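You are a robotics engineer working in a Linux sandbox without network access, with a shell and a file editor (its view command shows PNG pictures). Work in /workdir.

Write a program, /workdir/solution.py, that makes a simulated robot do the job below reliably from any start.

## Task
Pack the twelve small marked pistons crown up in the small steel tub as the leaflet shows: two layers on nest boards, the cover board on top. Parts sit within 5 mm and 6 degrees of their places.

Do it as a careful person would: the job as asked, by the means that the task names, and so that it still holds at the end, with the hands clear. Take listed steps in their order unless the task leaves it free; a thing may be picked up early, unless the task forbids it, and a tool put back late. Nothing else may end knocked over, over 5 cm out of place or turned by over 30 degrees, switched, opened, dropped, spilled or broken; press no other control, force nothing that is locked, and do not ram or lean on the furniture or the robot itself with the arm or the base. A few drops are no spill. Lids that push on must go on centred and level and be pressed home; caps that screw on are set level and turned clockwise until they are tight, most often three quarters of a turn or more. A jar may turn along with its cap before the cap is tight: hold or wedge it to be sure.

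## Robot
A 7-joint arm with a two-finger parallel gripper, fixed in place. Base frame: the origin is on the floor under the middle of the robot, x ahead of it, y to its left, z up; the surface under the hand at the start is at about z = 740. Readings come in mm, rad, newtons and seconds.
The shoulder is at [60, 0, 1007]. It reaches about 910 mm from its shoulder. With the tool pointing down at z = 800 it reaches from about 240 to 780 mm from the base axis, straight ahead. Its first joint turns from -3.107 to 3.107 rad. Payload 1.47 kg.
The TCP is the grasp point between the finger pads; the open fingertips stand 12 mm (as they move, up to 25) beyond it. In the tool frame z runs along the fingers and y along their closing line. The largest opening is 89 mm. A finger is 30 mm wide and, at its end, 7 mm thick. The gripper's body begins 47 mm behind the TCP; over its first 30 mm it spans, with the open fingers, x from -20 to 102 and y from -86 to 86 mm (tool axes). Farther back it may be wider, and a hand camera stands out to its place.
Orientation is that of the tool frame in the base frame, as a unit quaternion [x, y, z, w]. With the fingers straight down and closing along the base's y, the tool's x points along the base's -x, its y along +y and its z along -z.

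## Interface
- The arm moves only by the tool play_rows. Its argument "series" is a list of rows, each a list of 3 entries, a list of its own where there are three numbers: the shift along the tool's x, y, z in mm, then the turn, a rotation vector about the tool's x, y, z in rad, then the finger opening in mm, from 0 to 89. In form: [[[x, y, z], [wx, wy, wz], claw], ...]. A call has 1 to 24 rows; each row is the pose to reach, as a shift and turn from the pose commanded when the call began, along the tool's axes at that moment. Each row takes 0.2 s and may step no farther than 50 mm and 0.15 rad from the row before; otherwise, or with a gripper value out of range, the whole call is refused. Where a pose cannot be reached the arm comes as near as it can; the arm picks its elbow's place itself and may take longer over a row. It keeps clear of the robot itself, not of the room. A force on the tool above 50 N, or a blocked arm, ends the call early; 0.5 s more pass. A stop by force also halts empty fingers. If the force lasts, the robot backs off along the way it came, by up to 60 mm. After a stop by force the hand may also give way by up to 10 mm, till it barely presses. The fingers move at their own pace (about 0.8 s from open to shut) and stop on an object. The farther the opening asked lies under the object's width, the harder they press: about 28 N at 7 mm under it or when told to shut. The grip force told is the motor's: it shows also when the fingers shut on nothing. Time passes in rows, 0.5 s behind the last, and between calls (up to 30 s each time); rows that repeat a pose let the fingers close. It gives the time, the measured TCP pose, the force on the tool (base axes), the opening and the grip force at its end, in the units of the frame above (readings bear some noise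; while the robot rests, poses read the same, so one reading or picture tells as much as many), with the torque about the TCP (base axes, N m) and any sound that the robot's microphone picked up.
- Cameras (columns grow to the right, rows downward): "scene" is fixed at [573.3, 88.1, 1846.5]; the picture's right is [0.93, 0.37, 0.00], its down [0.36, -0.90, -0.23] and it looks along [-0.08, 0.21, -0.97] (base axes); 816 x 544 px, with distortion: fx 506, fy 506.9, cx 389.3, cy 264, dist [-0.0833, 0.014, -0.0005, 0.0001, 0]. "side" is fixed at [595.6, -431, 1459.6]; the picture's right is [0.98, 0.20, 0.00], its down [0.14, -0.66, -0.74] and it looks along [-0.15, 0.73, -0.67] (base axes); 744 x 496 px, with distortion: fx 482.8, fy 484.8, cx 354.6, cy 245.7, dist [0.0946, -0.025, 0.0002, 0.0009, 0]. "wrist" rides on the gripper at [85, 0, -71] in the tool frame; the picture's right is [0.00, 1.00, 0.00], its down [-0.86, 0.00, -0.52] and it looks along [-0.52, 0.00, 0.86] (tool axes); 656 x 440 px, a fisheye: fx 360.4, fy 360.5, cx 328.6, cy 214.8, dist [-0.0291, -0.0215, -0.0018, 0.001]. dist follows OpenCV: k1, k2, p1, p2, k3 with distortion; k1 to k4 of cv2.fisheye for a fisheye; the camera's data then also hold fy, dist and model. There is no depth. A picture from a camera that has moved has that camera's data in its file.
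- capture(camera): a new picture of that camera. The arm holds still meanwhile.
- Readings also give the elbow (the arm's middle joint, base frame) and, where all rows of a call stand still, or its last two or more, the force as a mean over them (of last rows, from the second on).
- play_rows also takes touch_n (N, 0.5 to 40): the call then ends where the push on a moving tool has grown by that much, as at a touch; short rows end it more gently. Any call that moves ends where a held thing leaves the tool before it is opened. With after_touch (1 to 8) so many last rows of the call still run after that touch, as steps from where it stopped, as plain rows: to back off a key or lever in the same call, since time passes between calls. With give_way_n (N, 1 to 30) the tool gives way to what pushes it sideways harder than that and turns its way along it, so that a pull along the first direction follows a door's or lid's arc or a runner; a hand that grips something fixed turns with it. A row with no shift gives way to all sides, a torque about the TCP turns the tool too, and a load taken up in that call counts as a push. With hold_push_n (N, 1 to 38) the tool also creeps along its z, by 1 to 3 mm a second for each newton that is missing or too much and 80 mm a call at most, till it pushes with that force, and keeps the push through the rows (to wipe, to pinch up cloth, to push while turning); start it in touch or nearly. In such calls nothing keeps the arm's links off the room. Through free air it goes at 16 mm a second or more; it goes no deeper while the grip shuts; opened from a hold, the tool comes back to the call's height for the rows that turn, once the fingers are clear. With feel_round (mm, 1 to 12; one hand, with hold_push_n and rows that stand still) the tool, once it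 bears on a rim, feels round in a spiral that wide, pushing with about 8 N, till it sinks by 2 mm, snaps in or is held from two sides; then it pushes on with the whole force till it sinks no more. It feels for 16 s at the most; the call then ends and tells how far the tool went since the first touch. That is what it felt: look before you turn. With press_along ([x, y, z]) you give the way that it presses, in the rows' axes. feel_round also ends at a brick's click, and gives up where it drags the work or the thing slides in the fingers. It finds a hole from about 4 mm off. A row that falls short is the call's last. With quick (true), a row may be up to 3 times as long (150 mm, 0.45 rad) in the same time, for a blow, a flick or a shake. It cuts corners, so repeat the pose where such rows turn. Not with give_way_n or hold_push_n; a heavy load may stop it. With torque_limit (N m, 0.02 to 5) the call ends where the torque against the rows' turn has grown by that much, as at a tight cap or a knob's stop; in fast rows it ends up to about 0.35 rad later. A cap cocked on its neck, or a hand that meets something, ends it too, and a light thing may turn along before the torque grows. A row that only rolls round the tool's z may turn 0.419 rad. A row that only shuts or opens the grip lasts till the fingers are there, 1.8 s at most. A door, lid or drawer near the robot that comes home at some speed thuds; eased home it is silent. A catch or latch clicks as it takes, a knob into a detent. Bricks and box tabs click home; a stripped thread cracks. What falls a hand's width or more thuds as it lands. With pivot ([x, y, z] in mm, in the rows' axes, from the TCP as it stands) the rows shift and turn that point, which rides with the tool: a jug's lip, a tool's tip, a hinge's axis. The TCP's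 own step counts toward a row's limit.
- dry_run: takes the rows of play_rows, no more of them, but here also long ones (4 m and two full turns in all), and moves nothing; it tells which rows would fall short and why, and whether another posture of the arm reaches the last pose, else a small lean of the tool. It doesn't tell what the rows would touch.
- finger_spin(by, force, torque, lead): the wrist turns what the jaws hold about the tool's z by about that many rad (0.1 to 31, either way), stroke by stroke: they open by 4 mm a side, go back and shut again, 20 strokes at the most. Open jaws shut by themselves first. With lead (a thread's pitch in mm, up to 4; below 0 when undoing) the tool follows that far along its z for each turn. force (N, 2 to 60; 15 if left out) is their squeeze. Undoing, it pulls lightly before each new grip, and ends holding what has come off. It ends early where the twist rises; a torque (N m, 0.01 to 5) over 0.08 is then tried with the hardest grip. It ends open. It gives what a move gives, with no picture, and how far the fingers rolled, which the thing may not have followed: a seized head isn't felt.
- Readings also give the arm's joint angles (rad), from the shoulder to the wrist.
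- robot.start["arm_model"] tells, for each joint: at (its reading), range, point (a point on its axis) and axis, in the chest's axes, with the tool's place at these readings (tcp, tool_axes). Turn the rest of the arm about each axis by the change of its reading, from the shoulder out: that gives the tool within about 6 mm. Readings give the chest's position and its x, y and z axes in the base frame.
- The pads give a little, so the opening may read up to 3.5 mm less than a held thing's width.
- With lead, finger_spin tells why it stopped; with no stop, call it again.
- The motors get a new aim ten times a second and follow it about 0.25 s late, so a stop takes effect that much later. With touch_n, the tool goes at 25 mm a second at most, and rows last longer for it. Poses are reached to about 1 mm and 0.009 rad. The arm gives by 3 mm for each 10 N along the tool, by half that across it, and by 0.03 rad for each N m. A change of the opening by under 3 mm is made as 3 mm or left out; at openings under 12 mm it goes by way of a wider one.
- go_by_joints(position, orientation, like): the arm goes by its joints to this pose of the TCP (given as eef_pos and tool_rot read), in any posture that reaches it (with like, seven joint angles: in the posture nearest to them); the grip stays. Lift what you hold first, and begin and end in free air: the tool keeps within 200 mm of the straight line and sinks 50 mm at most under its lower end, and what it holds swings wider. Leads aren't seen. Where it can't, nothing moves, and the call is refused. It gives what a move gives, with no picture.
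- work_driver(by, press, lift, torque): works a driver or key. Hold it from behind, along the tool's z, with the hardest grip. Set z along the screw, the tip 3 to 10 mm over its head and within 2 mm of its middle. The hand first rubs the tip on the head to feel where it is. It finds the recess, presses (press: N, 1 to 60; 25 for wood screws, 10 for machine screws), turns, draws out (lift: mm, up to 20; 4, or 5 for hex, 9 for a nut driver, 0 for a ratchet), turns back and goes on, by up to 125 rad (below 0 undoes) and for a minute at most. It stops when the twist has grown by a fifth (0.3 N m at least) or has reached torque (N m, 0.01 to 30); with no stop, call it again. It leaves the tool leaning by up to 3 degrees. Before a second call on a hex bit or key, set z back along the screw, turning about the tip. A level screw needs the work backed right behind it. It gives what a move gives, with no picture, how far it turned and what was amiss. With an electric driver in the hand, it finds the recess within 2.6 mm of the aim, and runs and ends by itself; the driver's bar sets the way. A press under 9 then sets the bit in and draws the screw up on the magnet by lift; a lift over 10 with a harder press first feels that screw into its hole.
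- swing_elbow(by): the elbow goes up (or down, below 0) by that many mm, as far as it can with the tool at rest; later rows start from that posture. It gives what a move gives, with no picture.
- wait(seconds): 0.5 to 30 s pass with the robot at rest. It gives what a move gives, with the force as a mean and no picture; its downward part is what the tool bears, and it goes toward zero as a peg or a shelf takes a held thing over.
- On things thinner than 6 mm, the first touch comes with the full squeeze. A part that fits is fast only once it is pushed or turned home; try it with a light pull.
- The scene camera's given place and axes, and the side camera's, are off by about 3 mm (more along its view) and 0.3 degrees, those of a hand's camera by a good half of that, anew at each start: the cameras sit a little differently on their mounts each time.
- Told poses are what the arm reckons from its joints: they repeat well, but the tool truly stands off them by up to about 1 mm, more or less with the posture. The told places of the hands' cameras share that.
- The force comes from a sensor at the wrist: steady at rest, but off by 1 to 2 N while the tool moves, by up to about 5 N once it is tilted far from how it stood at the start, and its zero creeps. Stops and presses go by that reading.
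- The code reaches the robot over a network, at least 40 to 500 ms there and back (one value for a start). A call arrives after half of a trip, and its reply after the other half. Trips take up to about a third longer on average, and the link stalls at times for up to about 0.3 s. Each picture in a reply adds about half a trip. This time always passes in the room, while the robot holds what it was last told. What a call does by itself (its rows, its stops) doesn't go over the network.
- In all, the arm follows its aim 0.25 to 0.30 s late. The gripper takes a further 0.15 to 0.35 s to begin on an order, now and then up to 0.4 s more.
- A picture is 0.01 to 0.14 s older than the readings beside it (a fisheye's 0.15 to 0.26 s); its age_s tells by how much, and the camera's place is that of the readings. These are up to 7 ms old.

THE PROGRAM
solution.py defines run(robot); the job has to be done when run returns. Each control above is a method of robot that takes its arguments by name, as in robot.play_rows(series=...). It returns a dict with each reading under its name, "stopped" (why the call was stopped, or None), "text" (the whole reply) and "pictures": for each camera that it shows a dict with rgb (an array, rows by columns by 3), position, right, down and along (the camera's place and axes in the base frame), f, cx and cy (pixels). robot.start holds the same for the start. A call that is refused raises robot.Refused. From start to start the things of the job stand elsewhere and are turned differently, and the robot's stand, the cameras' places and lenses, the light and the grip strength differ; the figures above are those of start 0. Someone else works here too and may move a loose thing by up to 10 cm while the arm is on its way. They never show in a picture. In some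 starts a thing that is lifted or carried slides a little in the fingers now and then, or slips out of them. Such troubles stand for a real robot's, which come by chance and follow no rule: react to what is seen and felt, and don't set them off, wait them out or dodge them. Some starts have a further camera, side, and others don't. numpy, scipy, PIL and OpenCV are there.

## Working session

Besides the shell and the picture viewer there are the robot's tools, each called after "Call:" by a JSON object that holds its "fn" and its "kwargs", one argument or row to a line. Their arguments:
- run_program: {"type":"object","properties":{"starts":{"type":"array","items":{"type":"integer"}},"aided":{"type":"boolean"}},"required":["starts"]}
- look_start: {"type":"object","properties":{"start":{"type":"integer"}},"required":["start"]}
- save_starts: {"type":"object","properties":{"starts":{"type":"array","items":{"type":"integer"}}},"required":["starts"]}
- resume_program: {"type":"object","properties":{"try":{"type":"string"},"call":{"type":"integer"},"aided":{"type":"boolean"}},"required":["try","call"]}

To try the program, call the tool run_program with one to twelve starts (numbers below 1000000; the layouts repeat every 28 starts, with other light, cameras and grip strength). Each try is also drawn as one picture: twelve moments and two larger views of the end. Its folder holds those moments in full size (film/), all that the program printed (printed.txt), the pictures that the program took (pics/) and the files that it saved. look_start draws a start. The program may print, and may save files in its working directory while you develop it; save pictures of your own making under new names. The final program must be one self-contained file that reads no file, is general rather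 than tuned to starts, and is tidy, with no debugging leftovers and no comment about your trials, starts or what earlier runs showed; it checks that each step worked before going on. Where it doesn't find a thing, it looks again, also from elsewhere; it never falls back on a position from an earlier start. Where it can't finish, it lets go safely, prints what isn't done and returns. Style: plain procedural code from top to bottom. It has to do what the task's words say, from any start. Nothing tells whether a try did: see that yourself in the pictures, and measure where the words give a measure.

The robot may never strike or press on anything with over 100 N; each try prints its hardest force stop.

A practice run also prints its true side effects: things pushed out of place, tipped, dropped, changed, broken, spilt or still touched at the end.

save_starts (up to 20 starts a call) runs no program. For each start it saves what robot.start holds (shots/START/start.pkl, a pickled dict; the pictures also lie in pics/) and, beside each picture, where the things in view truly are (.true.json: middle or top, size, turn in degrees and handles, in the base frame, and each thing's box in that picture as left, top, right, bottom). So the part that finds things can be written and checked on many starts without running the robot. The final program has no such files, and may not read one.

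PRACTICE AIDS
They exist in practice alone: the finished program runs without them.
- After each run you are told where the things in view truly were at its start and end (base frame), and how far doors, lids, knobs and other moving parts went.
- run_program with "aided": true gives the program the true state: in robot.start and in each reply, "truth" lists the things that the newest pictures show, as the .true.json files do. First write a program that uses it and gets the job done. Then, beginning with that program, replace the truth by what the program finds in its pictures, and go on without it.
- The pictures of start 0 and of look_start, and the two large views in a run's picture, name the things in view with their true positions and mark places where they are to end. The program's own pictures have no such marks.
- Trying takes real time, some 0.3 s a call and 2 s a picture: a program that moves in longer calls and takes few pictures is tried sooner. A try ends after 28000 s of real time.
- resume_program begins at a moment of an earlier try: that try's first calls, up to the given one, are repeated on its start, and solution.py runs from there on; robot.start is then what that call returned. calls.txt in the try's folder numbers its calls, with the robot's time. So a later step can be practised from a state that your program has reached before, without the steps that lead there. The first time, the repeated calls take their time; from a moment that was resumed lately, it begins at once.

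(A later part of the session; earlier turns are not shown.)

```bash
cd /workdir && cat dev/p4.py; ls; cat dev/lg.sh
```

```text
# ---------------------------------------------------------------- where the hand can be

@functools.cache
def hand_points(opening):
    parts = finger_parts(opening) + [prism(*part, 8.0) for part in BODY]
    lens = prism(*LENS, 9.0)
    camera = [lens + [CAMERA[0], 0, 0], lens * [1, 0.7, 1] + [CAMERA[0] - 36, 0, -15]]
    return np.vstack(parts + camera + [prism(*BACK, 6.0) - [45.0, 0, 0]])


def posture(T):
    """With the elbow up: how far the wrist is from the shoulder, how much it is bent and how far it is rolled."""
    along = T[:3, 2]
    flange = T[:3, 3] - 247.0 * along
    forearm = unit(flange - SHOULDER)
    for _ in range(3):
        away = unit(forearm - (forearm @ along) * along)
        line = flange - 76.0 * away - SHOULDER
        span, line = np.linalg.norm(line), unit(line)
        droop = np.arccos(np.clip((351.0 ** 2 + span ** 2 - 297.7 ** 2) / (702.0 * span), -1, 1)) + 0.22
        forearm = np.cos(droop) * line + np.sin(droop) * unit(line[2] * line - UP)
    return span, np.arccos(forearm @ along), np.arctan2(T[:3, 1] @ away, T[:3, 0] @ away)


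def twist(T):
    """The heading of the hand against the way from the shoulder; half a turn lies beyond the last joint's range."""
    return wrap(heading_of(T) - azimuth(T[:3, 3]))


def within_reach(T):
    span, bend, roll = posture(T)
    return 250 < span < SPAN and bend > 0.2 and abs(roll) < 2.65 and abs(twist(T)) < 2.7


def eased(T):
    """The pose, leaned outwards as far as the arm's length demands."""
    axis = unit(np.cross(T[:3, 3] - SHOULDER, UP))
    for _ in range(4):
        T = frame(T[:3, 3], turn(axis * np.clip((posture(T)[0] - SPAN) / 230, 0, 0.15)) @ T[:3, :3])
    return T


def blocks(skip=None, tub=None):
    """The table, the tub's four walls and all else, as rows of x, y, yaw, half length, half width, rounding and top."""
    rows = [[0, 0, 0, 3000, 3000, 0, TABLE]]

    def add(T, half, rounding, top):
        rows.append([T[0, 3], T[1, 3], yaw_of(T), *half, rounding, top])

    middle, wall = (TUB_OUTSIDE + TUB_INSIDE) / 2, (TUB_OUTSIDE - TUB_INSIDE) / 2
    tub = world['tub'] if tub is None else tub
    for side in (1, -1):
        add(tub @ flat(side * middle[0], 0, 0), (wall[0], TUB_OUTSIDE[1]), 0, RIM)
        add(tub @ flat(0, side * middle[1], 0), (TUB_OUTSIDE[0], wall[1]), 0, RIM)
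    for thing in world['boards'] + world['stack'][-1:] + world['pistons'] + list(world['packed'].values()):
        T = thing['pose']
        if thing is skip:
            continue
        if thing['kind'] in THICKNESS:
            add(T, BOARD, 0, box_corners(T, BOARD, 0, 0)[:, 2].max())
            add(T, TAB[:2], 0, T[2, 3] + TAB[2])
        elif thing['kind'] == 'fallen':
            length = HEIGHT / 2 * np.hypot(T[0, 2], T[1, 2]) + RADIUS * T[2, 2]
            add(flat(*T[:3, 3], np.arctan2(T[1, 2], T[0, 2])), (length - 8, RADIUS - 8), 8, T[2, 3] + resting_height(T[:3, 2]))
        else:
            add(T, (0, 0), RADIUS, T[2, 3] + HEIGHT / 2)
    return np.array(rows)


def map_value(key, points):
    cells = (points[..., :2] - SHOULDER[:2] + MAP_HALF) / MAP_STEP
    return sample(world[key], cells.clip(0, 2 * MAP_HALF / MAP_STEP).reshape(len(cells), -1, 2)).reshape(cells.shape[:-1])


def gaps(points, obstacles):
    """How far each point is beside each obstacle, and how far above it."""
    x, y, yaw, half_u, half_v, rounding, top = obstacles.T
    dx, dy = points[:, :1] - x, points[:, 1:2] - y
    u = np.abs(dx * np.cos(yaw) + dy * np.sin(yaw)) - half_u
    v = np.abs(dy * np.cos(yaw) - dx * np.sin(yaw)) - half_v
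    return np.hypot(u.clip(0), v.clip(0)) + np.minimum(np.maximum(u, v), 0) - rounding, points[:, 2:] - top


def clearance(points, obstacles):
    """The least gap between the points and the obstacles. Off the table there is only room higher up."""
    room = (25 + 0.4 * (points[:, 2] - TABLE) - map_value('beyond', points)).min()
    return np.maximum(*gaps(points[points[:, 2] < obstacles[:, 6].max() + 20], obstacles)).min(initial=room)


def best_tool(places, grip, opening, obstacles, wish=0.0):
    """Of the places for a thing held with this grip, the one with most room and a twist near the wish: cost and pose."""
    def cost(T, points):
        gap = clearance(carry(T, points), obstacles)
        return 6.0 / min(gap, 15.0) + 0.1 * abs(twist(T) - wish) if gap > 2.5 else np.inf

    obstacles = obstacles[gaps(places[0][None, :3, 3], obstacles)[0][0] < 260]
    hand, tools, best = hand_points(opening), places @ inverse(grip), (np.inf, None)
    rough = [cost(T, hand[::11]) for T in tools]
    for k in np.argsort(rough):
        if rough[k] < best[0] and within_reach(shifted(tools[k], 10 * UP)):
            best = min(best, (cost(tools[k], hand), tools[k]), key=lambda option: option[0])
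    return best


def any_yaw(T, step=15):
    return [flat(*T[:3, 3], yaw) for yaw in yaw_of(T) + np.radians(np.arange(0, 360, step))]


def grip_of(lean, middle):
    """The pose in the tool's frame of a level thing whose origin lies at this x and z between the pads."""
    return frame([middle[0], 0.0, middle[1]], aim(0.0, lean).T)


def piston_grips():
    """Ways to hold a standing piston by its upper end, the best first, each with a cost."""
    grips = []
    for lean in np.radians([0, 5, 10, 16, 24, 32, 40, -5, -10, -16]):
        for depth in (28.0, 20.0, 16.0, 12.0):
            for shift in (0.0, 7.0, -7.0):
                middle = (shift - (HEIGHT - depth) / 2 * np.sin(lean),
                          fingertip(2 * RADIUS) + (HEIGHT / 2 - depth) * np.cos(lean))
                if abs(shift) + depth * abs(np.sin(lean)) / 2 < 11:
                    grips.append((2 * abs(lean) + 0.004 * (28 - depth) ** 2 + 0.05 * abs(shift), grip_of(lean, middle)))
    return sorted(grips, key=lambda grip: grip[0])


def middle_grip(lean):
    """The grip with the pads over a piston's middle, which holds it standing or lying."""
    return grip_of(lean, (0.0, fingertip(2 * RADIUS) - 9.0))


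def board_grips():
    """Ways to hold a board by the faces or the ends of its tab, each with a cost and the width between the pads."""
    grips = []
    for lean in np.radians([0, 8, 16, 24, 32, 40, -8, -16]):
        depth = (fingertip(6.0) * np.cos(lean) + 15 * abs(np.sin(lean)) - 10.0) / np.cos(lean)
        for quarter in range(4):
            grip = grip_of(lean, (0.0, depth)) @ flat(0, 0, -13.0, quarter * np.pi / 2)
            grips.append((1.5 * abs(lean) + 1.5 * (quarter % 2), grip, 2 * TAB[1 - quarter % 2]))
    return grips


def board_place(kind):
    return shifted(world['tub'], (BOARD_TOPS[len(world['stack'])] - RIM) * UP)


def piston_place(pocket):
    return world['stack'][-1]['pose'] @ flat(*POCKETS[pocket], HEIGHT / 2 - POCKET_DEPTH)


def plan_board(board):
    """The best grip with which the hand can both take the board and lay it in the tub, and its width."""
    place = board_place(board['kind'])
    places = [place] if board['kind'] == 'cover' else [place, place @ flat(0, 0, 0, np.pi)]
    obstacles, options = blocks(board), []
    for cost, grip, width in board_grips():
        cost += best_tool([board['pose']], grip, width + 20, obstacles)[0]
        more, tool = best_tool(places, grip, width + 10, obstacles)
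        options.append((cost + more, grip, width, tool))
    return min(options, key=lambda option: option[0])


def plan_draw(board):
    """The tool's pose with a fingertip in a pocket of the board, and the way to draw it nearer without turning it."""
    middle, obstacles, options = board['pose'][:3, 3], blocks(board), []
    outline = carry(board['pose'], rectangle(BOARD, 0.0)[:, :3])
    for centre in POCKETS:
        hook = carry(board['pose'], [*centre, 0])
        way = unit(hook - middle)
        gain = way @ unit((SHOULDER - middle) * [1, 1, 0])
        crowding = max(-gaps(outline + DRAW * way, obstacles[1:])[0].min(), 0)
        for lean in np.radians([16, 24, 32, 40]) if gain > 0.5 else []:
            places = [flat(*hook - 5.5 * UP, azimuth(hook))]
            cost, tool = best_tool(places, grip_of(lean, (-15.0, fingertip(0.0))), 0.0, obstacles)
            options.append((cost + lean - 2 * gain + 0.05 * crowding, tool, (DRAW + 22) * way))
    return min(options, key=lambda option: option[0])[1:]


def in_tub(T):
    return (np.abs(carry(inverse(world['tub']), T[:3, 3])[:2]) < TUB_INSIDE).all()


def in_the_way(piston):
    """Whether a loose piston lies in the tub or on a nest board."""
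    nests = [board['pose'] for board in world['boards'] if board['kind'] == 'nest']
    return in_tub(piston['pose']) or any((np.abs(carry(inverse(T), piston['pose'][:3, 3])[:2]) < BOARD).all() for T in nests)


def pick_tool(piston, grip, wish=0.0):
    return best_tool(any_yaw(piston['pose']), grip, PICK, blocks(piston), wish)


def easiest_grip(piston):
    return next((grip for _, grip in piston_grips() if pick_tool(piston, grip)[0] < 1.2), None)


def plan_fallen(piston):
    """The best way to take a fallen piston, as a cost, the tool's pose and the opening. Shutting squares it up."""
    T, obstacles, best = piston['pose'], blocks(piston), (np.inf, None, None)
    for place in any_yaw(flat(*T[:3, 3], np.arctan2(T[1, 2], T[0, 2]))):
        along = abs(place[:3, 1] @ T[:3, 2])
        across = np.sqrt(max(1 - along ** 2, 0))
        for margin, higher in ((14, 0), (8, 0), (8, 14 if T[2, 2] > 0.9 else 5)):
            opening = HEIGHT * along + 2 * RADIUS * across + margin
            for lean in np.radians([0, 12, -12, 24, -24, 36]):
                cost = 4 * min(along, across + 0.2) + abs(lean) + 0.1 * (14 - margin) + 0.05 * higher
                if cost + 0.4 < best[0]:
                    more, tool = best_tool([shifted(place, higher * UP)], middle_grip(lean), opening, obstacles)
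                    best = min(best, (cost + more, tool, opening), key=lambda option: option[0])
    return best


def pocket_options(place, obstacles, slack):
    """The best grips for setting a piston in a pocket, as cost, grip and the tool's pose."""
    places, options = any_yaw(shifted(place, DROP * UP)), []
    for cost, grip in piston_grips():
        if not options or cost + 0.4 < options[0][0] + slack:
            more, tool = best_tool(places, grip, RELEASE, obstacles)
            options = sorted(options + [(cost + more, grip, tool)], key=lambda option: option[0])
    return [option for option in options if option[0] < options[0][0] + slack]


def plan_piston(pockets):
    """A pocket, an upright piston and a grip that suits both; far pistons go first."""
    pistons = sorted((p for p in world['pistons'] if p['kind'] == 'up'), key=lambda p: -distance(p['pose'][:3, 3]))
    for pocket in pockets if pistons else []:
        for _, grip, tool in pocket_options(piston_place(pocket), blocks(), 1.0):
            for piston in pistons:
                if pick_tool(piston, grip)[0] < 1.6:
                    return pocket, piston, grip, tool
    return None


def plan_pull():
    """How far the tub has to come nearer for the hand to reach well into all its corners."""
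    tub, best = world['tub'], (np.inf, 0.0)
    towards = unit((SHOULDER - tub[:3, 3]) * [1, 1, 0])
    foot = np.vstack([rectangle(TUB_INSIDE + 4, 0.0)[:, :3], box_corners(np.eye(4), TUB_INSIDE + 4, 0, 0)])
    for pull in (0.0, 15.0, 25.0, 35.0, 44.0):
        moved = shifted(tub, pull * towards)
        if pull and gaps(carry(moved, foot), blocks()[5:])[0].min() < 3:
            break
        places = [moved @ flat(u, v, BOARD_TOPS[0] + HEIGHT / 2 - POCKET_DEPTH - RIM) for u, v in POCKETS[:4]]
        worst = max(min([9.0] + [o[0] for o in pocket_options(p, blocks(tub=moved)[:5], 0.01)]) for p in places)
        best = min(best, (worst, pull))
        if worst < 2.4:
            break
    return best[1] * towards


def free_spots(piston):
    """Places on the table with room round them, those near the piston and well inside the table first."""
    spots = np.array([polar(world['ahead'] + a, r, TABLE + HEIGHT / 2)
                      for a in np.arange(-1.1, 1.1, 0.04) for r in range(400, 721, 20)])
    spots = spots[(map_value('within', spots) > 70) & (gaps(spots, blocks(piston)[1:])[0].min(1) > 55)]
    costs = np.linalg.norm(spots - piston['pose'][:3, 3], axis=1) - 1.5 * map_value('within', spots).clip(0, 130)
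    return [spot for spot in spots[np.argsort(costs)] if not in_tub(flat(*spot))]


def turning_spot(piston):
    """A free place, with a heading, where the hand has room to turn a piston over; None if there is none."""
    obstacles, hand = blocks(piston)[1:], hand_points(2 * RADIUS + 14)
    grips = [middle_grip(lean) for lean in TURN_FROM + np.array([0.0, 1.0, 0.33, 0.67]) * np.pi / 2]
    for spot in free_spots(piston):
        for heading in np.radians([90, -90, 65, -65, 115, -115, 45, -45]):
            place = flat(*spot, azimuth(spot) + heading)
            tools = [place @ inverse(grip) for grip in grips]
            if all(within_reach(shifted(T, 20 * UP)) and clearance(carry(T, hand), obstacles) > 12 for T in tools):
                return place
    return None


def plan_move():
    """A loose piston to move, its new place and whether it can be turned there; if not, moving it makes room."""
    pistons = [p for p in world['pistons'] if in_the_way(p)] or world['pistons']
    pistons = [p for p in pistons if p['kind'] == 'fallen' or easiest_grip(p) is not None]
    pistons.sort(key=lambda p: (p['kind'] == 'up', distance(p['pose'][:3, 3])))
    for piston in pistons:
        place = turning_spot(piston)
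        if place is not None:
            return piston, place, True
    for piston in pistons:
        spots = free_spots(piston)
        if spots:
            return piston, flat(*max(spots, key=distance)), False
    raise Trouble('no further piston is to be seen within reach')


def plan_low_carry(goal):
    """Poses that take the held piston low over free table towards the goal and away from the edges."""
    load, best = arm['load'], (np.inf, [])
    points = np.vstack([hand_points(arm['width'])[::2], carry(load['grip'], load['corners'])])
    obstacles, way = blocks(load['thing'])[1:], (goal - arm['tool'])[:3, 3] * [1, 1, 0]
    for lift in (HOVER, HOVER + HEIGHT + 2):
        start = shifted(arm['tool'], lift * UP)
        least = min(10.0, clearance(carry(start, points), obstacles) - 1)
        for bearing in (0.0, 0.35, -0.35, 0.7, -0.7, 1.05, -1.05):
            end = frame(start[:3, 3] + turn(bearing * UP) @ way, goal[:3, :3])
            for T in [start] + line_to(start, end, 0.3):
                if not within_reach(T) or clearance(carry(T, points), obstacles) < least:
                    break
                middle = (T @ load['grip'])[None, :3, 3]
                risk = (apart(T, goal) - 3 * min(map_value('within', middle)[0], 130)
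                        - 3 * min(gaps(middle, obstacles[:4])[0].min(), 80))
                risk = 3 * lift + (-2000 if stride(T, frame([*goal[:2, 3], T[2, 3]], goal[:3, :3])) < 0.01 else risk)
                best = min(best, (risk, [start, T]), key=lambda option: option[0])
    return best[1]
dev
mk.sh
pics
runs
shots
solution.py
start0
v
sed 's/stopped in row 2: it sank and bears again, or is held from two sides;/SANK/; s/the commanded pose is now the measured one//; s/a move was stopped: stopped in//' runs/$1/log.txt | grep -v '^    \[' | cut -c1-170
```

```bash
cd /workdir && cat dev/p2.py dev/p3.py
```

```text
# ---------------------------------------------------------------- finding things

def patch(view, T, half, step, *keys):
    pixels = project(view, grid(T, half, step))
    return [sample(view[key], pixels) for key in keys]


def mosaic(views, T, half, step, key):
    """The most that any of the views sees of one colour on a plane patch, and where any of them sees at all."""
    patches = np.array([patch(view, T, half, step, key, 'seen') for view in views])
    return (patches[:, 0] * patches[:, 1]).max(0), patches[:, 1].max(0)


def blend(views, T, half, step, key):
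    """Like a mosaic, but each place is taken mostly from the views that look at it most steeply."""
    points = grid(T, half, step)
    patches = np.array([patch(view, T, half, step, key, 'seen') for view in views])
    weights = patches[:, 1] * [unit(view['pose'][:3, 3] - points)[..., 2] ** 12 for view in views]
    return (patches[:, 0] * weights).sum(0) / (weights.sum(0) + 1e-12), patches[:, 1].max(0)


def box_corners(T, half, low, high):
    return carry(T, [[a * half[0], b * half[1], z] for a in (-1, 1) for b in (-1, 1) for z in (low, high)])


def copy_of(view):
    return dict(view, seen=view['seen'].copy())


def without_tub(view):
    view = copy_of(view)
    hide(view, box_corners(world['tub'], TUB_OUTSIDE, TABLE - RIM, 0.0))
    return view


def best_rectangle(inner, outer, T, step, half, band):
    """Pose and score of the rectangle that has most of one map along its inside and of the other round it."""
    reach = np.hypot(*half) + 20
    points = grid(np.eye(4), (reach, reach), step)
    best = (T, -1.0)
    for yaw in np.radians(np.arange(0, 180, 4)):
        edge = (np.abs(carry(flat(0, 0, 0, -yaw), points)[..., :2]) - half).max(-1)
        inside, outside = ((edge < -1) & (edge > -band)), ((edge > 1) & (edge < 12))
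        score = (cv2.filter2D(inner, -1, inside / inside.sum(), borderType=cv2.BORDER_CONSTANT)
                 * cv2.filter2D(outer, -1, outside / outside.sum(), borderType=cv2.BORDER_CONSTANT))
        row, column = np.unravel_index(score.argmax(), score.shape)
        if score[row, column] > best[1]:
            offset = (np.array([column, row]) - np.array(score.shape[::-1]) // 2) * step
            best = (T @ flat(*offset, 0, yaw), score[row, column])
    return best


def detect_tub(views, near, half):
    T = flat(near[0], near[1], RIM)
    colour, seen = mosaic(views, T, (half, half), 4.0, 'colour')
    return best_rectangle(seen - colour, colour + 0.5 * (1 - seen), T, 4.0, TUB_OUTSIDE, 9)


def detect_boards(views, near, half):
    """Loose boards on the table, each with its kind and the pose of its top."""
    T = flat(near[0], near[1], TABLE + 8)
    wood, seen = blend(views, T, (half, half), 4.0, 'wood')
    points = grid(T, (half, half), 4.0)
    boards = []
    for _ in range(3):
        pose, score = best_rectangle(wood + 0.5 * (1 - seen), 1 - wood, T, 4.0, BOARD, 30)
        if score < 0.6:
            break
        wood[(np.abs(carry(inverse(pose), points)[..., :2]) < BOARD + 4).all(-1)] = 0
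        boards.append(identify_board(views, pose))
    return boards


def identify_board(views, pose):
    """Tells the cover from a nest board by its label, and turns the pose so that the label lies right."""
    blank = []
    for side in (1, -1):
        wood, seen = mosaic(views, pose @ flat(*(side * LABEL), 0), (26, 16), 2.0, 'wood')
        blank.append((seen - wood).sum() / max(seen.sum(), 0.3 * seen.size))
    kind = 'cover' if max(blank) > 0.75 else 'nest'
    yaw = yaw_of(pose) + (np.pi if kind == 'cover' and blank[1] > blank[0] else 0.0)
    return {'kind': kind, 'pose': flat(*pose[:2, 3], TABLE + THICKNESS[kind], yaw)}


def label_contrast(views, tub):
    """How much whiter the middle of each long outer wall is than the rest of it; None where no view shows it."""
    found = []
    for side in (-1, 1):
        wall = tub @ frame([0, side * (TUB_INSIDE[1] + 2), -54], turn([np.pi / 2, 0, 0]))
        values = []
        for view in views:
            ray = unit(carry(inverse(tub), view['pose'][:3, 3]) - [0, side * TUB_OUTSIDE[1], -54])
            light, seen = patch(view, wall, (100, 36), 2.0, 'light', 'seen')
            if side * ray[1] > 0.22 and seen[:, 30:-30].mean() > 0.9:
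                values.append(np.percentile(light[:, 30:-30], 85) / np.median(light[seen > 0.5]))
        found.append(max(values, default=None))
    return found


def end_score(view, T, half):
    """For each place on a plane patch, how well a grey disc of a piston's size with a clear edge fits there."""
    step = 1.5
    rgb, colour, seen = patch(view, T, half, step, 'rgb', 'colour', 'seen')
    red = np.log(cv2.GaussianBlur(rgb[..., 0], (0, 0), 0.8) + 10)
    blue = np.log(cv2.GaussianBlur(rgb[..., 2], (0, 0), 0.8) + 10)
    bright = np.where(colour > 0.5, np.minimum(red, blue), (red + blue) / 2).astype(np.float32)
    gx, gy = cv2.Sobel(bright, -1, 1, 0) / 8, cv2.Sobel(bright, -1, 0, 1) / 8
    weight = seen / np.sqrt(gx ** 2 + gy ** 2 + 0.03 ** 2)
    x, y = np.moveaxis(grid(np.eye(4), (30, 30), step)[..., :2], -1, 0)
    r = np.hypot(x, y) + 1e-6
    ring, disc = np.exp(-((r - RADIUS + 0.3) / 1.1) ** 2), r < RADIUS - 2
    lighter = -(cv2.filter2D(gx * weight, -1, ring * x / r) + cv2.filter2D(gy * weight, -1, ring * y / r))
    either = (cv2.filter2D((gx ** 2 - gy ** 2) * weight ** 2, -1, ring * (x ** 2 - y ** 2) / r ** 2)
              + cv2.filter2D(2 * gx * gy * weight ** 2, -1, ring * 2 * x * y / r ** 2))
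    grey = cv2.filter2D((1 - colour) * seen, -1, disc / disc.sum())
    return np.maximum(lighter, either) / ring.sum() * ramp(grey, 0.75, 0.95)


def end_kind(view, T):
    """A crown is an even grey ring round its bowl; the open end shows a dark hollow with bright bosses."""
    points = np.array([circle(radius, HEIGHT / 2, 48)[:, :3] for radius in (17.5, 19.0, 20.5)])
    ring = np.log(sample(view['light'], project(view, carry(T, points))).mean(0) + 3)
    return 'up' if np.linalg.norm(np.fft.rfft(ring)[2:9]) / len(ring) < 0.135 else 'down'


def detect_standing(view, T, half, least=0.7):
    """Standing pistons whose middles lie near a plane patch."""
    score = end_score(view, shifted(T, HEIGHT / 2 * UP), half)
    points = grid(T, half, 1.5)
    pistons = []
    while score.max() > 0.5:
        point = points[np.unravel_index(score.argmax(), score.shape)]
        score[np.linalg.norm(points - point, axis=-1) < 40] = 0
        kind = end_kind(view, flat(*point))
        pose, share = refine([view], flat(*point), END_OUTLINES[kind], STANDING, (3, 2, 2))
        if share > least and map_value('beyond', point[None])[0] < 25:
            pistons.append({'kind': kind, 'pose': pose, 'steepness': unit(eye(view, pose))[2]})
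    return pistons


def hide_piston(view, T):
    hide(view, carry(T, np.vstack([circle(RADIUS, end * HEIGHT / 2, 24)[:, :3] for end in (1, -1)])))


def stray_rays(view, T, half, step):
    """Rays through a plane patch, weighted 1 where something unknown covers table or board and -1 where nothing does."""
    points, lens, rest = grid(T, half, step), view['pose'][:3, 3], copy_of(view)

    def level(z):
        return lens + (points - lens) * (z - lens[2]) / (T[2, 3] - lens[2])

    for thing in world['boards'] + world['pistons'] + list(world['packed'].values()):
        if thing['kind'] == 'cover':
            hide(rest, box_corners(thing['pose'] @ flat(*LABEL, 0), (40, 30), 0, 0))
        elif thing['kind'] != 'nest':
            hide_piston(rest, thing['pose'])
    bare = patch(without_tub(rest), T, half, step, 'seen')[0] * (map_value('within', level(TABLE)) > 10)
    for board in world['stack'][-1:]:
        inside = [(np.abs(carry(inverse(board['pose']), level(z))[..., :2]) < BOARD - 3).all(-1)
                  for z in (RIM, board['pose'][2, 3])]
        bare = np.maximum(bare, patch(rest, T, half, step, 'seen')[0] * inside[0] * inside[1])
    colour, seen = patch(view, T, half, step, 'colour', 'seen')
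    return points, unit(points - lens), bare * ramp(colour, 0.5, 0.1) - seen * ramp(colour, 0.5, 0.9)


def rays_meet(points, rays, middles, axes):
    """For each of the supposed pistons and each ray, whether the ray meets the piston."""
    slope, height = axes @ rays.T + 1e-6, axes @ points.T - (axes * middles).sum(1, keepdims=True)
    ahead = (points * rays).sum(1) - middles @ rays.T
    square = (points ** 2).sum(1) - 2 * middles @ points.T + (middles ** 2).sum(1, keepdims=True)
    centre, span = -height / slope, HEIGHT / 2 / np.abs(slope)
    t = np.clip((height * slope - ahead) / (1.0001 - slope ** 2), centre - span, centre + span)
    return square + t * (2 * ahead + t) - (height + t * slope) ** 2 < RADIUS ** 2


def resting_height(axis):
    """How high a piston's middle is above its lowest point."""
    return HEIGHT / 2 * np.abs(axis[..., 2]) + RADIUS * np.hypot(axis[..., 0], axis[..., 1])


def fit_fallen(views, near):
    """The pose of a piston, however it lies, that best explains the grey round a point, and how well it does."""
    found = [stray_rays(view, flat(*near), (54, 54), 3.0) for view in views]
    points, rays, weights = (np.concatenate([f[k][f[2] != 0] for f in found]).astype(np.float32) for k in range(3))
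    chance = np.random.default_rng(0)
    middles, axes = np.zeros((1, 3)), UP[None]
    for spread in 12.0 * 0.78 ** np.arange(13):
        parents = np.arange(500) % len(middles)
        middles = np.vstack([middles, middles[parents] + chance.normal(0, spread, (500, 3))])
        axes = np.vstack([axes, unit(axes[parents] + chance.normal(0, spread ** 1.5 / 16, (500, 3)))])
        middles[:, 2] = np.maximum(middles[:, 2], TABLE + resting_height(axes) - near[2])
        met = rays_meet(points - np.float32(near), rays, np.float32(middles), np.float32(axes))
        best = np.argsort(0.3 * middles[:, 2] - met @ weights)[:int(4 + 5 * spread)]
        middles, axes, met = middles[best], axes[best], met[best[0]]
    x, y, z = axes[0] * np.sign(axes[0, 2] + 1e-9)
    pose = flat(*near + middles[0], np.arctan2(y, x)) @ frame(np.zeros(3), turn([0, np.arccos(min(z, 1.0)), 0]))
    return pose, weights[met].sum() / max(weights.clip(0).sum(), 150)


def detect_fallen(views, T, half, count):
    """Adds up to so many pistons that are not yet known and lie near a plane patch."""
    r = np.linalg.norm(grid(np.eye(4), (52, 52), 4.0), axis=-1)
    disc, ring = r < 21, (r > 40) & (r < 52)
    stray = np.float32(sum(stray_rays(view, T, half, 4.0)[2] for view in views))
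    score = cv2.filter2D(stray, -1, disc / disc.sum()) - 2 * cv2.filter2D(stray.clip(0), -1, ring / ring.sum())
    points, wished = grid(T, half, 4.0), len(world['pistons']) + count
    for _ in range(count + 3):
        if score.max() < 0.4 or len(world['pistons']) >= wished:
            break
        point = points[np.unravel_index(score.argmax(), score.shape)]
        score[np.linalg.norm(points - point, axis=-1) < 45] = 0
        pose, quality = fit_fallen(sorted(views, key=lambda v: np.linalg.norm(v['pose'][:3, 3] - point))[:5], point)
        dbg('fallen?', np.round(point), np.round(pose[:3, 3]), np.round(pose[:3, 2], 2), round(float(quality), 2))
        if quality > 0.7:
            world['pistons'].append({'kind': 'fallen', 'pose': pose})


def map_table(views):
    """Stores for every place how far it lies within the table, and how far beyond it as seen from the robot."""
    T, half = flat(*SHOULDER[:2], TABLE), (MAP_HALF, MAP_HALF)
    table = (mosaic(views, T, half, MAP_STEP, 'green')[0] + mosaic(views, T, half, MAP_STEP, 'wood')[0]) > 0.5
    table = cv2.morphologyEx(table.astype(np.uint8), cv2.MORPH_OPEN, np.ones((3, 3), np.uint8))
    corners = (box_corners(world['tub'], TUB_OUTSIDE + 10, 0, 0)[:, :2] - SHOULDER[:2] + MAP_HALF) / MAP_STEP
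    cv2.fillConvexPoly(table, cv2.convexHull(corners.astype(np.int32)), 1)
    outline = max(cv2.findContours(table, cv2.RETR_EXTERNAL, cv2.CHAIN_APPROX_NONE)[0], key=cv2.contourArea)
    table = cv2.fillPoly(np.zeros_like(table), [outline], 1)
    table = cv2.morphologyEx(table, cv2.MORPH_CLOSE, cv2.getStructuringElement(cv2.MORPH_ELLIPSE, (25, 25)))
    world['within'] = cv2.distanceTransform(table, cv2.DIST_L2, 5) * MAP_STEP
    for cell in outline[:, 0]:
        cv2.line(table, (len(table) // 2,) * 2, cell.tolist(), 1, 3)
    world['beyond'] = cv2.distanceTransform(1 - table, cv2.DIST_L2, 5) * MAP_STEP
# ---------------------------------------------------------------- measuring things by their edges

def circle(radius, z, count, centre=(0.0, 0.0)):
    """An outline: rows of point, tangent and outward direction."""
    a = np.linspace(0, 2 * np.pi, count, endpoint=False)
    out = np.stack([np.cos(a), np.sin(a), np.zeros(count)], -1)
    return np.hstack([out * radius + [*centre, z], np.cross(UP, out), out])


def straight(a, b, out, spacing):
    points = np.linspace(a, b, int(np.linalg.norm(b - a) / spacing))
    return np.hstack([points, np.tile([*unit(b - a), *out], (len(points), 1))])


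def rectangle(half, z):
    sides = []
    for out in np.array([[1.0, 0, 0], [0, 1.0, 0], [-1.0, 0, 0], [0, -1.0, 0]]):
        middle, along = out * [*half, 0] + z * UP, np.cross(UP, out) * [*(half - 7), 0]
        sides.append(straight(middle - along, middle + along, out, 8.0))
    return np.vstack(sides)


def eye(view, T):
    return carry(inverse(T), view['pose'][:3, 3])


def facing(view, T, line):
    """For each point of an outline, the cosine between its outward direction and the way to the camera."""
    return (line[:, 6:] * unit(eye(view, T) - line[:, :3])).sum(1)


def find_edges(view, T, line, kind, span):
    """Looks across an outline for its edge. Gives the model points, their pixels as found and the normals."""
    key, sign, spread = EDGE_KINDS[kind]
    pixels, ahead, outside = (project(view, carry(T, line[:, :3] + by)) for by in (0, line[:, 3:6], line[:, 6:]))
    tangent = ahead - pixels
    normal = unit(tangent[:, ::-1] * [-1, 1])
    normal *= np.where((normal * (outside - pixels)).sum(1, keepdims=True) < 0, -1, 1)
    steps = np.arange(-2 * span - 6, 2 * span + 7) / 2
    across = pixels[:, None] + steps[:, None] * normal[:, None]
    strips = np.array([sample(view[key], across + k * tangent[:, None]) for k in np.linspace(-spread, spread, 7)])
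    profile = strips.max(0) if key == 'chroma' else strips.mean(0)
    if kind == 'face':
        paler = profile[:, -6:].min(1) > 1.15 * profile[:, :6].max(1)
        profile[paler & (sample(view['colour'], across[:, -3:]).max(1) < 0.3)] *= -1
    kernel = np.arange(-5, 6) / 2
    kernel = (kernel ** 2 - 1 if kind == 'groove' else kernel) * np.exp(-kernel ** 2 / 2)
    kernel = sign * (kernel - kernel.mean()) / np.abs(kernel).sum()
    response, steps = cv2.filter2D(profile, -1, kernel[None])[:, 5:-5], steps[5:-5]
    best = (response * (1 - 0.5 * (steps / (span + 1)) ** 2)).argmax(1).clip(1, len(steps) - 2)
    before, peak, after = (response[np.arange(len(line)), best + k] for k in (-1, 0, 1))
    offset = steps[best] + np.clip((before - after) / np.minimum(before - 2 * peak + after, -1e-6) / 4, -0.5, 0.5)
    visible = sample(view['seen'], pixels[:, None])[:, 0] > 0.9
    level = sample(view['light'], across).mean(1)
    good = visible & (peak > 0.4 + 0.012 * level) & (np.abs(offset) < span)
    return line[good, :3], (pixels + offset[:, None] * normal)[good], normal[good], visible.sum()


def gather(view, T, outlines, span):
    found = [find_edges(view, T, line, kind, span) for line, kind in outlines(view, T) if len(line)]
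    found.append((np.zeros((0, 3)), np.zeros((0, 2)), np.zeros((0, 2)), 0))
    return [np.vstack([f[k] for f in found]) for k in range(3)] + [sum(f[3] for f in found)]


def misfit(view, T, edges):
    return ((project(view, carry(T, edges[0])) - edges[1]) * edges[2]).sum(1)


def nudge(T, change):
    """The pose shifted and turned along its own axes."""
    return T @ frame(change[:3], turn(change[3:]))


def solve(misses, sigma, width, so_far):
    """The change that best explains the misses (in pixels); outliers are dropped and sigma holds each part back."""
    sigma = np.asarray(sigma, float)
    first = misses(np.zeros(len(sigma)))
    slope = np.column_stack([(misses(row * 1e-4) - first) / 1e-4 for row in np.diag(sigma)])
    x = np.zeros(len(sigma))
    for scale in width * np.array([4.0, 2.0, 1.5, 1.0, 1.0, 1.0]):
        weight = np.clip(1 - ((first + slope @ x) / scale) ** 2, 0, 1) ** 2
        x = -np.linalg.solve(slope.T @ (slope * weight[:, None]) + np.eye(len(x)),
                             slope.T @ (weight * first) + so_far / sigma)
    return x * sigma, first + slope @ x


def refine(views, T, outlines, sigma, spans=(7, 4, 2, 2)):
    """Fits a pose to the edges in the views. Also gives the share of the visible outline that agrees with it."""
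    total, share = np.zeros(6), 0.0
    for span in spans:
        edges = [gather(view, T, outlines, span) for view in views]
        if sum(len(e[0]) for e in edges) < 12:
            return T, 0.0
        change, left = solve(lambda c: np.hstack([misfit(v, nudge(T, c), e) for v, e in zip(views, edges)]),
                             sigma, 0.75 * span, total)
        T, total = nudge(T, change), total + change
        share = (np.abs(left) < 1.2).sum() / sum(e[3] for e in edges)
    return T, share


def tub_outlines(view, T):
    line = rectangle(TUB_OUTSIDE, -3.0)
    return [(line[facing(view, T, line) < 0.03], 'rim')]


def cover_outlines(view, T):
    line = rectangle(BOARD, 0.0)
    return [(line[facing(view, T, line) < 0.1], 'wood')]


def pocket_outlines(pockets):
    return lambda view, T: [(circle(POCKET_RADIUS, 0.0, 40, centre), 'hollow') for centre in pockets]


def nest_outlines(view, T):
    return cover_outlines(view, T) + pocket_outlines(POCKETS)(view, T)


def silhouette(view, T):
    """The outline of a piston against what lies behind it. Its frame sits in its middle, z towards the crown."""
    x, y, z = eye(view, T)
    lines = []
    for end in (1, -1):
        line = circle(RADIUS, end * (HEIGHT / 2 - 0.5), 72)
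        line = line[facing(view, T, line) * (end * z - HEIGHT / 2) < 0]
        line[:, 8] = end
        lines.append(line)
    if np.hypot(x, y) > RADIUS + 5:
        for a in np.arctan2(y, x) + np.array([1, -1]) * np.arccos(RADIUS / np.hypot(x, y)):
            out = np.array([np.cos(a), np.sin(a), 0.0])
            lines.append(straight(RADIUS * out - 20 * UP, RADIUS * out + 20 * UP, out, 3.0))
    return [(np.vstack(lines), 'outline')]


def crown_outlines(view, T):
    return [(circle(BOWL_RADIUS, HEIGHT / 2, 32), 'hollow'), (circle(RADIUS - 0.4, HEIGHT / 2, 60), 'face')]


def skirt_outlines(view, T):
    return [(circle(RADIUS + 0.1, HEIGHT / 2, 60), 'face')]


def upright_outlines(view, T):
    grooves = np.vstack([circle(RADIUS, HEIGHT / 2 - depth, 72) for depth in GROOVES])
    return crown_outlines(view, T) + silhouette(view, T) + [(grooves[facing(view, T, grooves) > 0.25], 'groove')]


END_OUTLINES = {'up': crown_outlines, 'down': skirt_outlines}
BOARD_OUTLINES = {'nest': nest_outlines, 'cover': cover_outlines}


def fit_mount(views, cover):
    """Finds how the wrist camera really sits from views of the cover that differ only by a roll of the wrist."""
    total = np.zeros(12)
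    sigma = [3.0, 3.0, 4.0, 0.005, 0.005, 0.005, 20.0, 20.0, 0.1, 0.003, 0.003, 0.1]
    for span in (10, 6, 3, 2, 2):
        def posed(view, change):
            return dict(view, pose=nudge(view['pose'], (total + change)[:6]))

        edges = [gather(posed(view, 0), nudge(cover, total[6:]), cover_outlines, span) for view in views]
        change, left = solve(lambda c: np.hstack([misfit(posed(v, c), nudge(cover, (total + c)[6:]), e)
                                                  for v, e in zip(views, edges)]), sigma, 0.75 * span, total)
        total += change
    return nudge(np.eye(4), total[:6]), (np.abs(left) < 1.0).sum() / max(sum(e[3] for e in edges), 100)
```

```bash
cd /workdir && ls runs | tail -20; cat runs/020*/log.txt | cut -c1-200 | head -80
```

```text
018_start50
018_start51
018_start52
018_start53
018_start54
018_start55
019_start46
019_start48
019_start52
019_start56
019_start57
019_start58
019_start59
019_start60
019_start61
019_start62
019_start63
019_start64
020_start52
020_start63
tub 0.84 0.83 3 loose boards and dduuuuuuduud in 5 views
nest: lean 16 width 30.0 share 1.00
OFFSET (0, 0)
  in hand 0.74 [ 0.5 -0.5 -1.2] [0.  0.2 0. ]
  dip -0.016 -0.042 [-0.1, 0.2, -0.6] [-0.05  0.04 -0.02]
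  ended [0. 0.]
OFFSET (4, 0)
  in hand 0.73 [ 0.  0. -0.] [0.  0.1 0. ]
  dip 0.367 -0.020 [0.8, -0.7, 2.7] [-0.05  0.01 -0.03]
  in hand 0.75 [ 0.1  0.1 -0. ] [-0.  -0.5  0. ]
  dip 0.343 0.067 [0.4, 0.0, 2.7] [-0.01  0.03 -0.03]
  in hand 0.75 [0.  0.1 0. ] [0.2 0.  0. ]
  dip -0.007 -0.007 [-0.1, 0.2, -0.5] [-0.04  0.01 -0.03]
  ended [ 1.  -0.3]
OFFSET (-4, 0)
  in hand 0.74 [-0.  -0.1  0.1] [-0.1  0.1  0. ]
  dip -0.432 0.002 [-0.5, 0.0, 3.1] [-0.03  0.03 -0.03]
  in hand 0.76 [-0.2  0.1  0.1] [ 0.4  0.8 -0.1]
  dip -0.007 -0.007 [0.1, 0.3, -0.6] [-0.05  0.03 -0.03]
  ended [-2.5 -0. ]
OFFSET (0, 4)
  in hand 0.77 [-0. -0.  0.] [-0. -0.  0.]
  dip 0.064 0.138 [1.0, 0.8, 1.8] [-0.04  0.03 -0.03]
  in hand 0.76 [-0.   0.5  0.1] [2.5 0.1 0.1]
  dip 0.009 0.035 [0.3, 0.1, -0.3] [-0.02  0.04 -0.03]
  ended [-0.5  2.5]
OFFSET (0, -4)
  in hand 0.73 [ 0.  -0.1  0.1] [-0.1 -0.  -0. ]
  dip -0.123 -0.178 [-0.5, 0.0, 1.7] [-0.04  0.04 -0.03]
  in hand 0.80 [ 0.  -0.4 -0.2] [-2.6  0.1 -0.1]
  dip -0.014 0.001 [0.1, 0.1, -0.5] [-0.02  0.04 -0.03]
  ended [ 0.7 -2.5]
OFFSET (3.5, 3.5)
  in hand 0.78 [-0. -0.  0.] [0. 0. 0.]
  dip -0.149 0.135 [-0.9, -1.0, 5.6] [-0.03  0.02 -0.03]
  in hand 0.76 [-0.   0.1  0. ] [ 0.3 -0.1 -0. ]
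  dip 0.374 -0.027 [1.1, 0.1, 2.9] [-0.03  0.02 -0.03]
  in hand 0.79 [0.1 0.1 0.1] [ 0.4 -0.3  0. ]
  dip 0.412 0.021 [0.5, 0.3, 3.1] [-0.05  0.02 -0.04]
  in hand 0.82 [ 0.   0.1 -0. ] [ 0.3 -0.2 -0. ]
  dip -0.016 -0.027 [0.9, 0.5, -0.8] [-0.05  0.02 -0.04]
  ended [1.6 2. ]
OFFSET (-3, 1)
  in hand 0.76 [ 0.  -0.1  0.1] [0.1 0.2 0. ]
  dip -0.401 0.043 [-0.8, 0.4, 2.9] [-0.06  0.04 -0.04]
  in hand 0.87 [-0.   0.1 -0.1] [ 0.2  0.  -0.1]
  dip -0.030 -0.027 [0.1, 0.2, -0.3] [-0.05  0.06 -0.03]
  ended [-1.5  0.8]
OFFSET (1, -3)
  in hand 0.84 [ 0.  0. -0.] [0.  0.1 0. ]
  dip 0.007 0.007 [0.0, 0.0, -0.5] [-0.04  0.02 -0.05]
  ended [ 1. -3.]
OFFSET (0, 0)
  in hand 0.85 [-0.  0.  0.] [-0. -0. -0.]
  dip -0.008 -0.021 [-0.2, 0.2, -0.4] [-0.06  0.02 -0.04]
  ended [-0.  0.]
tub 0.78 0.82 3 loose boards and ududuuuduuud in 5 views
nest: lean 0 width 6.0 share 0.99
OFFSET (0, 0)
  in hand 0.85 [ 2.3  0.1 -1. ] [ 0.4 -0.1 -0.4]
  dip 0.004 -0.014 [0.0, 0.1, -0.4] [-0.03  0.01  0.01]
  ended [-0.  0.]
OFFSET (4, 0)
  in hand 0.86 [-0. -0. -0.] [ 0.  0. -0.]
  dip 0.399 0.125 [-0.2, -0.9, 3.0] [ 0.01 -0.05  0.01]
  in hand 0.84 [0.  0.1 0. ] [ 0.3 -0.2  0.1]
  dip -0.016 0.032 [0.0, -0.1, -0.2] [ 0.05 -0.02  0.01]
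  ended [ 2.5 -0.7]
OFFSET (-4, 0)
  in hand 0.86 [-0.  -0.1 -0. ] [-0.2  0.  -0.1]
  dip -0.360 0.039 [-0.6, 0.0, 3.1] [0.   0.03 0.01]
  in hand 0.84 [-0.   0.1  0. ] [ 0.4  0.1 -0. ]
  dip -0.442 0.156 [-0.7, 0.2, 3.5] [ 0.   -0.04  0.  ]
  in hand 0.84 [-0.  0. -0.] [0.1 0.3 0. ]
  dip 0.004 -0.014 [0.0, -0.3, -0.4] [0.02 0.02 0.01]
  ended [-1. -1.]
OFFSET (0, 4)
  in hand 0.85 [-0.  -0.1 -0. ] [-0.4  0.   0. ]
  dip 0.075 0.304 [0.7, 0.4, 3.8] [0.   0.01 0.  ]
  in hand 0.83 [0.1 0.1 0. ] [ 0.4 -0.1  0. ]
```

```bash
cd /workdir && cat runs/020*/log.txt | grep dip | sed -n 22,60p
```

```text
  dip -0.360 0.039 [-0.6, 0.0, 3.1] [0.   0.03 0.01]
  dip -0.442 0.156 [-0.7, 0.2, 3.5] [ 0.   -0.04  0.  ]
  dip 0.004 -0.014 [0.0, -0.3, -0.4] [0.02 0.02 0.01]
  dip 0.075 0.304 [0.7, 0.4, 3.8] [0.   0.01 0.  ]
  dip -0.024 -0.021 [1.2, 0.1, -0.3] [ 0.04  0.01 -0.01]
  dip -0.148 -0.191 [-0.5, -0.7, 2.9] [0.03 0.   0.  ]
  dip -0.024 -0.276 [-0.5, 0.6, 2.9] [-0.02  0.01  0.01]
  dip -0.025 -0.043 [-0.2, 0.0, -0.2] [0.01 0.02 0.  ]
  dip -0.079 0.082 [-1.0, 0.0, 5.4] [-0.01  0.01  0.01]
  dip 0.435 0.127 [0.3, -0.6, 3.2] [-0.04  0.    0.01]
  dip -0.022 0.002 [0.1, -0.6, -0.6] [-0.03  0.    0.01]
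  dip -0.431 0.115 [-1.1, 0.2, 3.2] [ 0.01  0.   -0.01]
  dip 0.056 0.036 [-0.7, 0.9, -0.6] [-0.01 -0.03  0.01]
  dip -0.387 0.170 [-0.2, 0.8, 2.4] [0.01 0.01 0.01]
  dip -0.421 0.074 [-0.8, 0.0, 3.2] [0.02 0.04 0.01]
  dip 0.038 0.024 [-0.4, -0.3, -0.4] [ 0.01 -0.03  0.  ]
  dip 0.050 -0.250 [-0.8, -0.2, 2.8] [-0.02 -0.04  0.01]
  dip -0.000 0.000 [0.1, 0.0, -0.6] [0.   0.02 0.  ]
  dip -0.011 0.041 [0.0, 0.3, -0.4] [-0.02  0.    0.  ]
```

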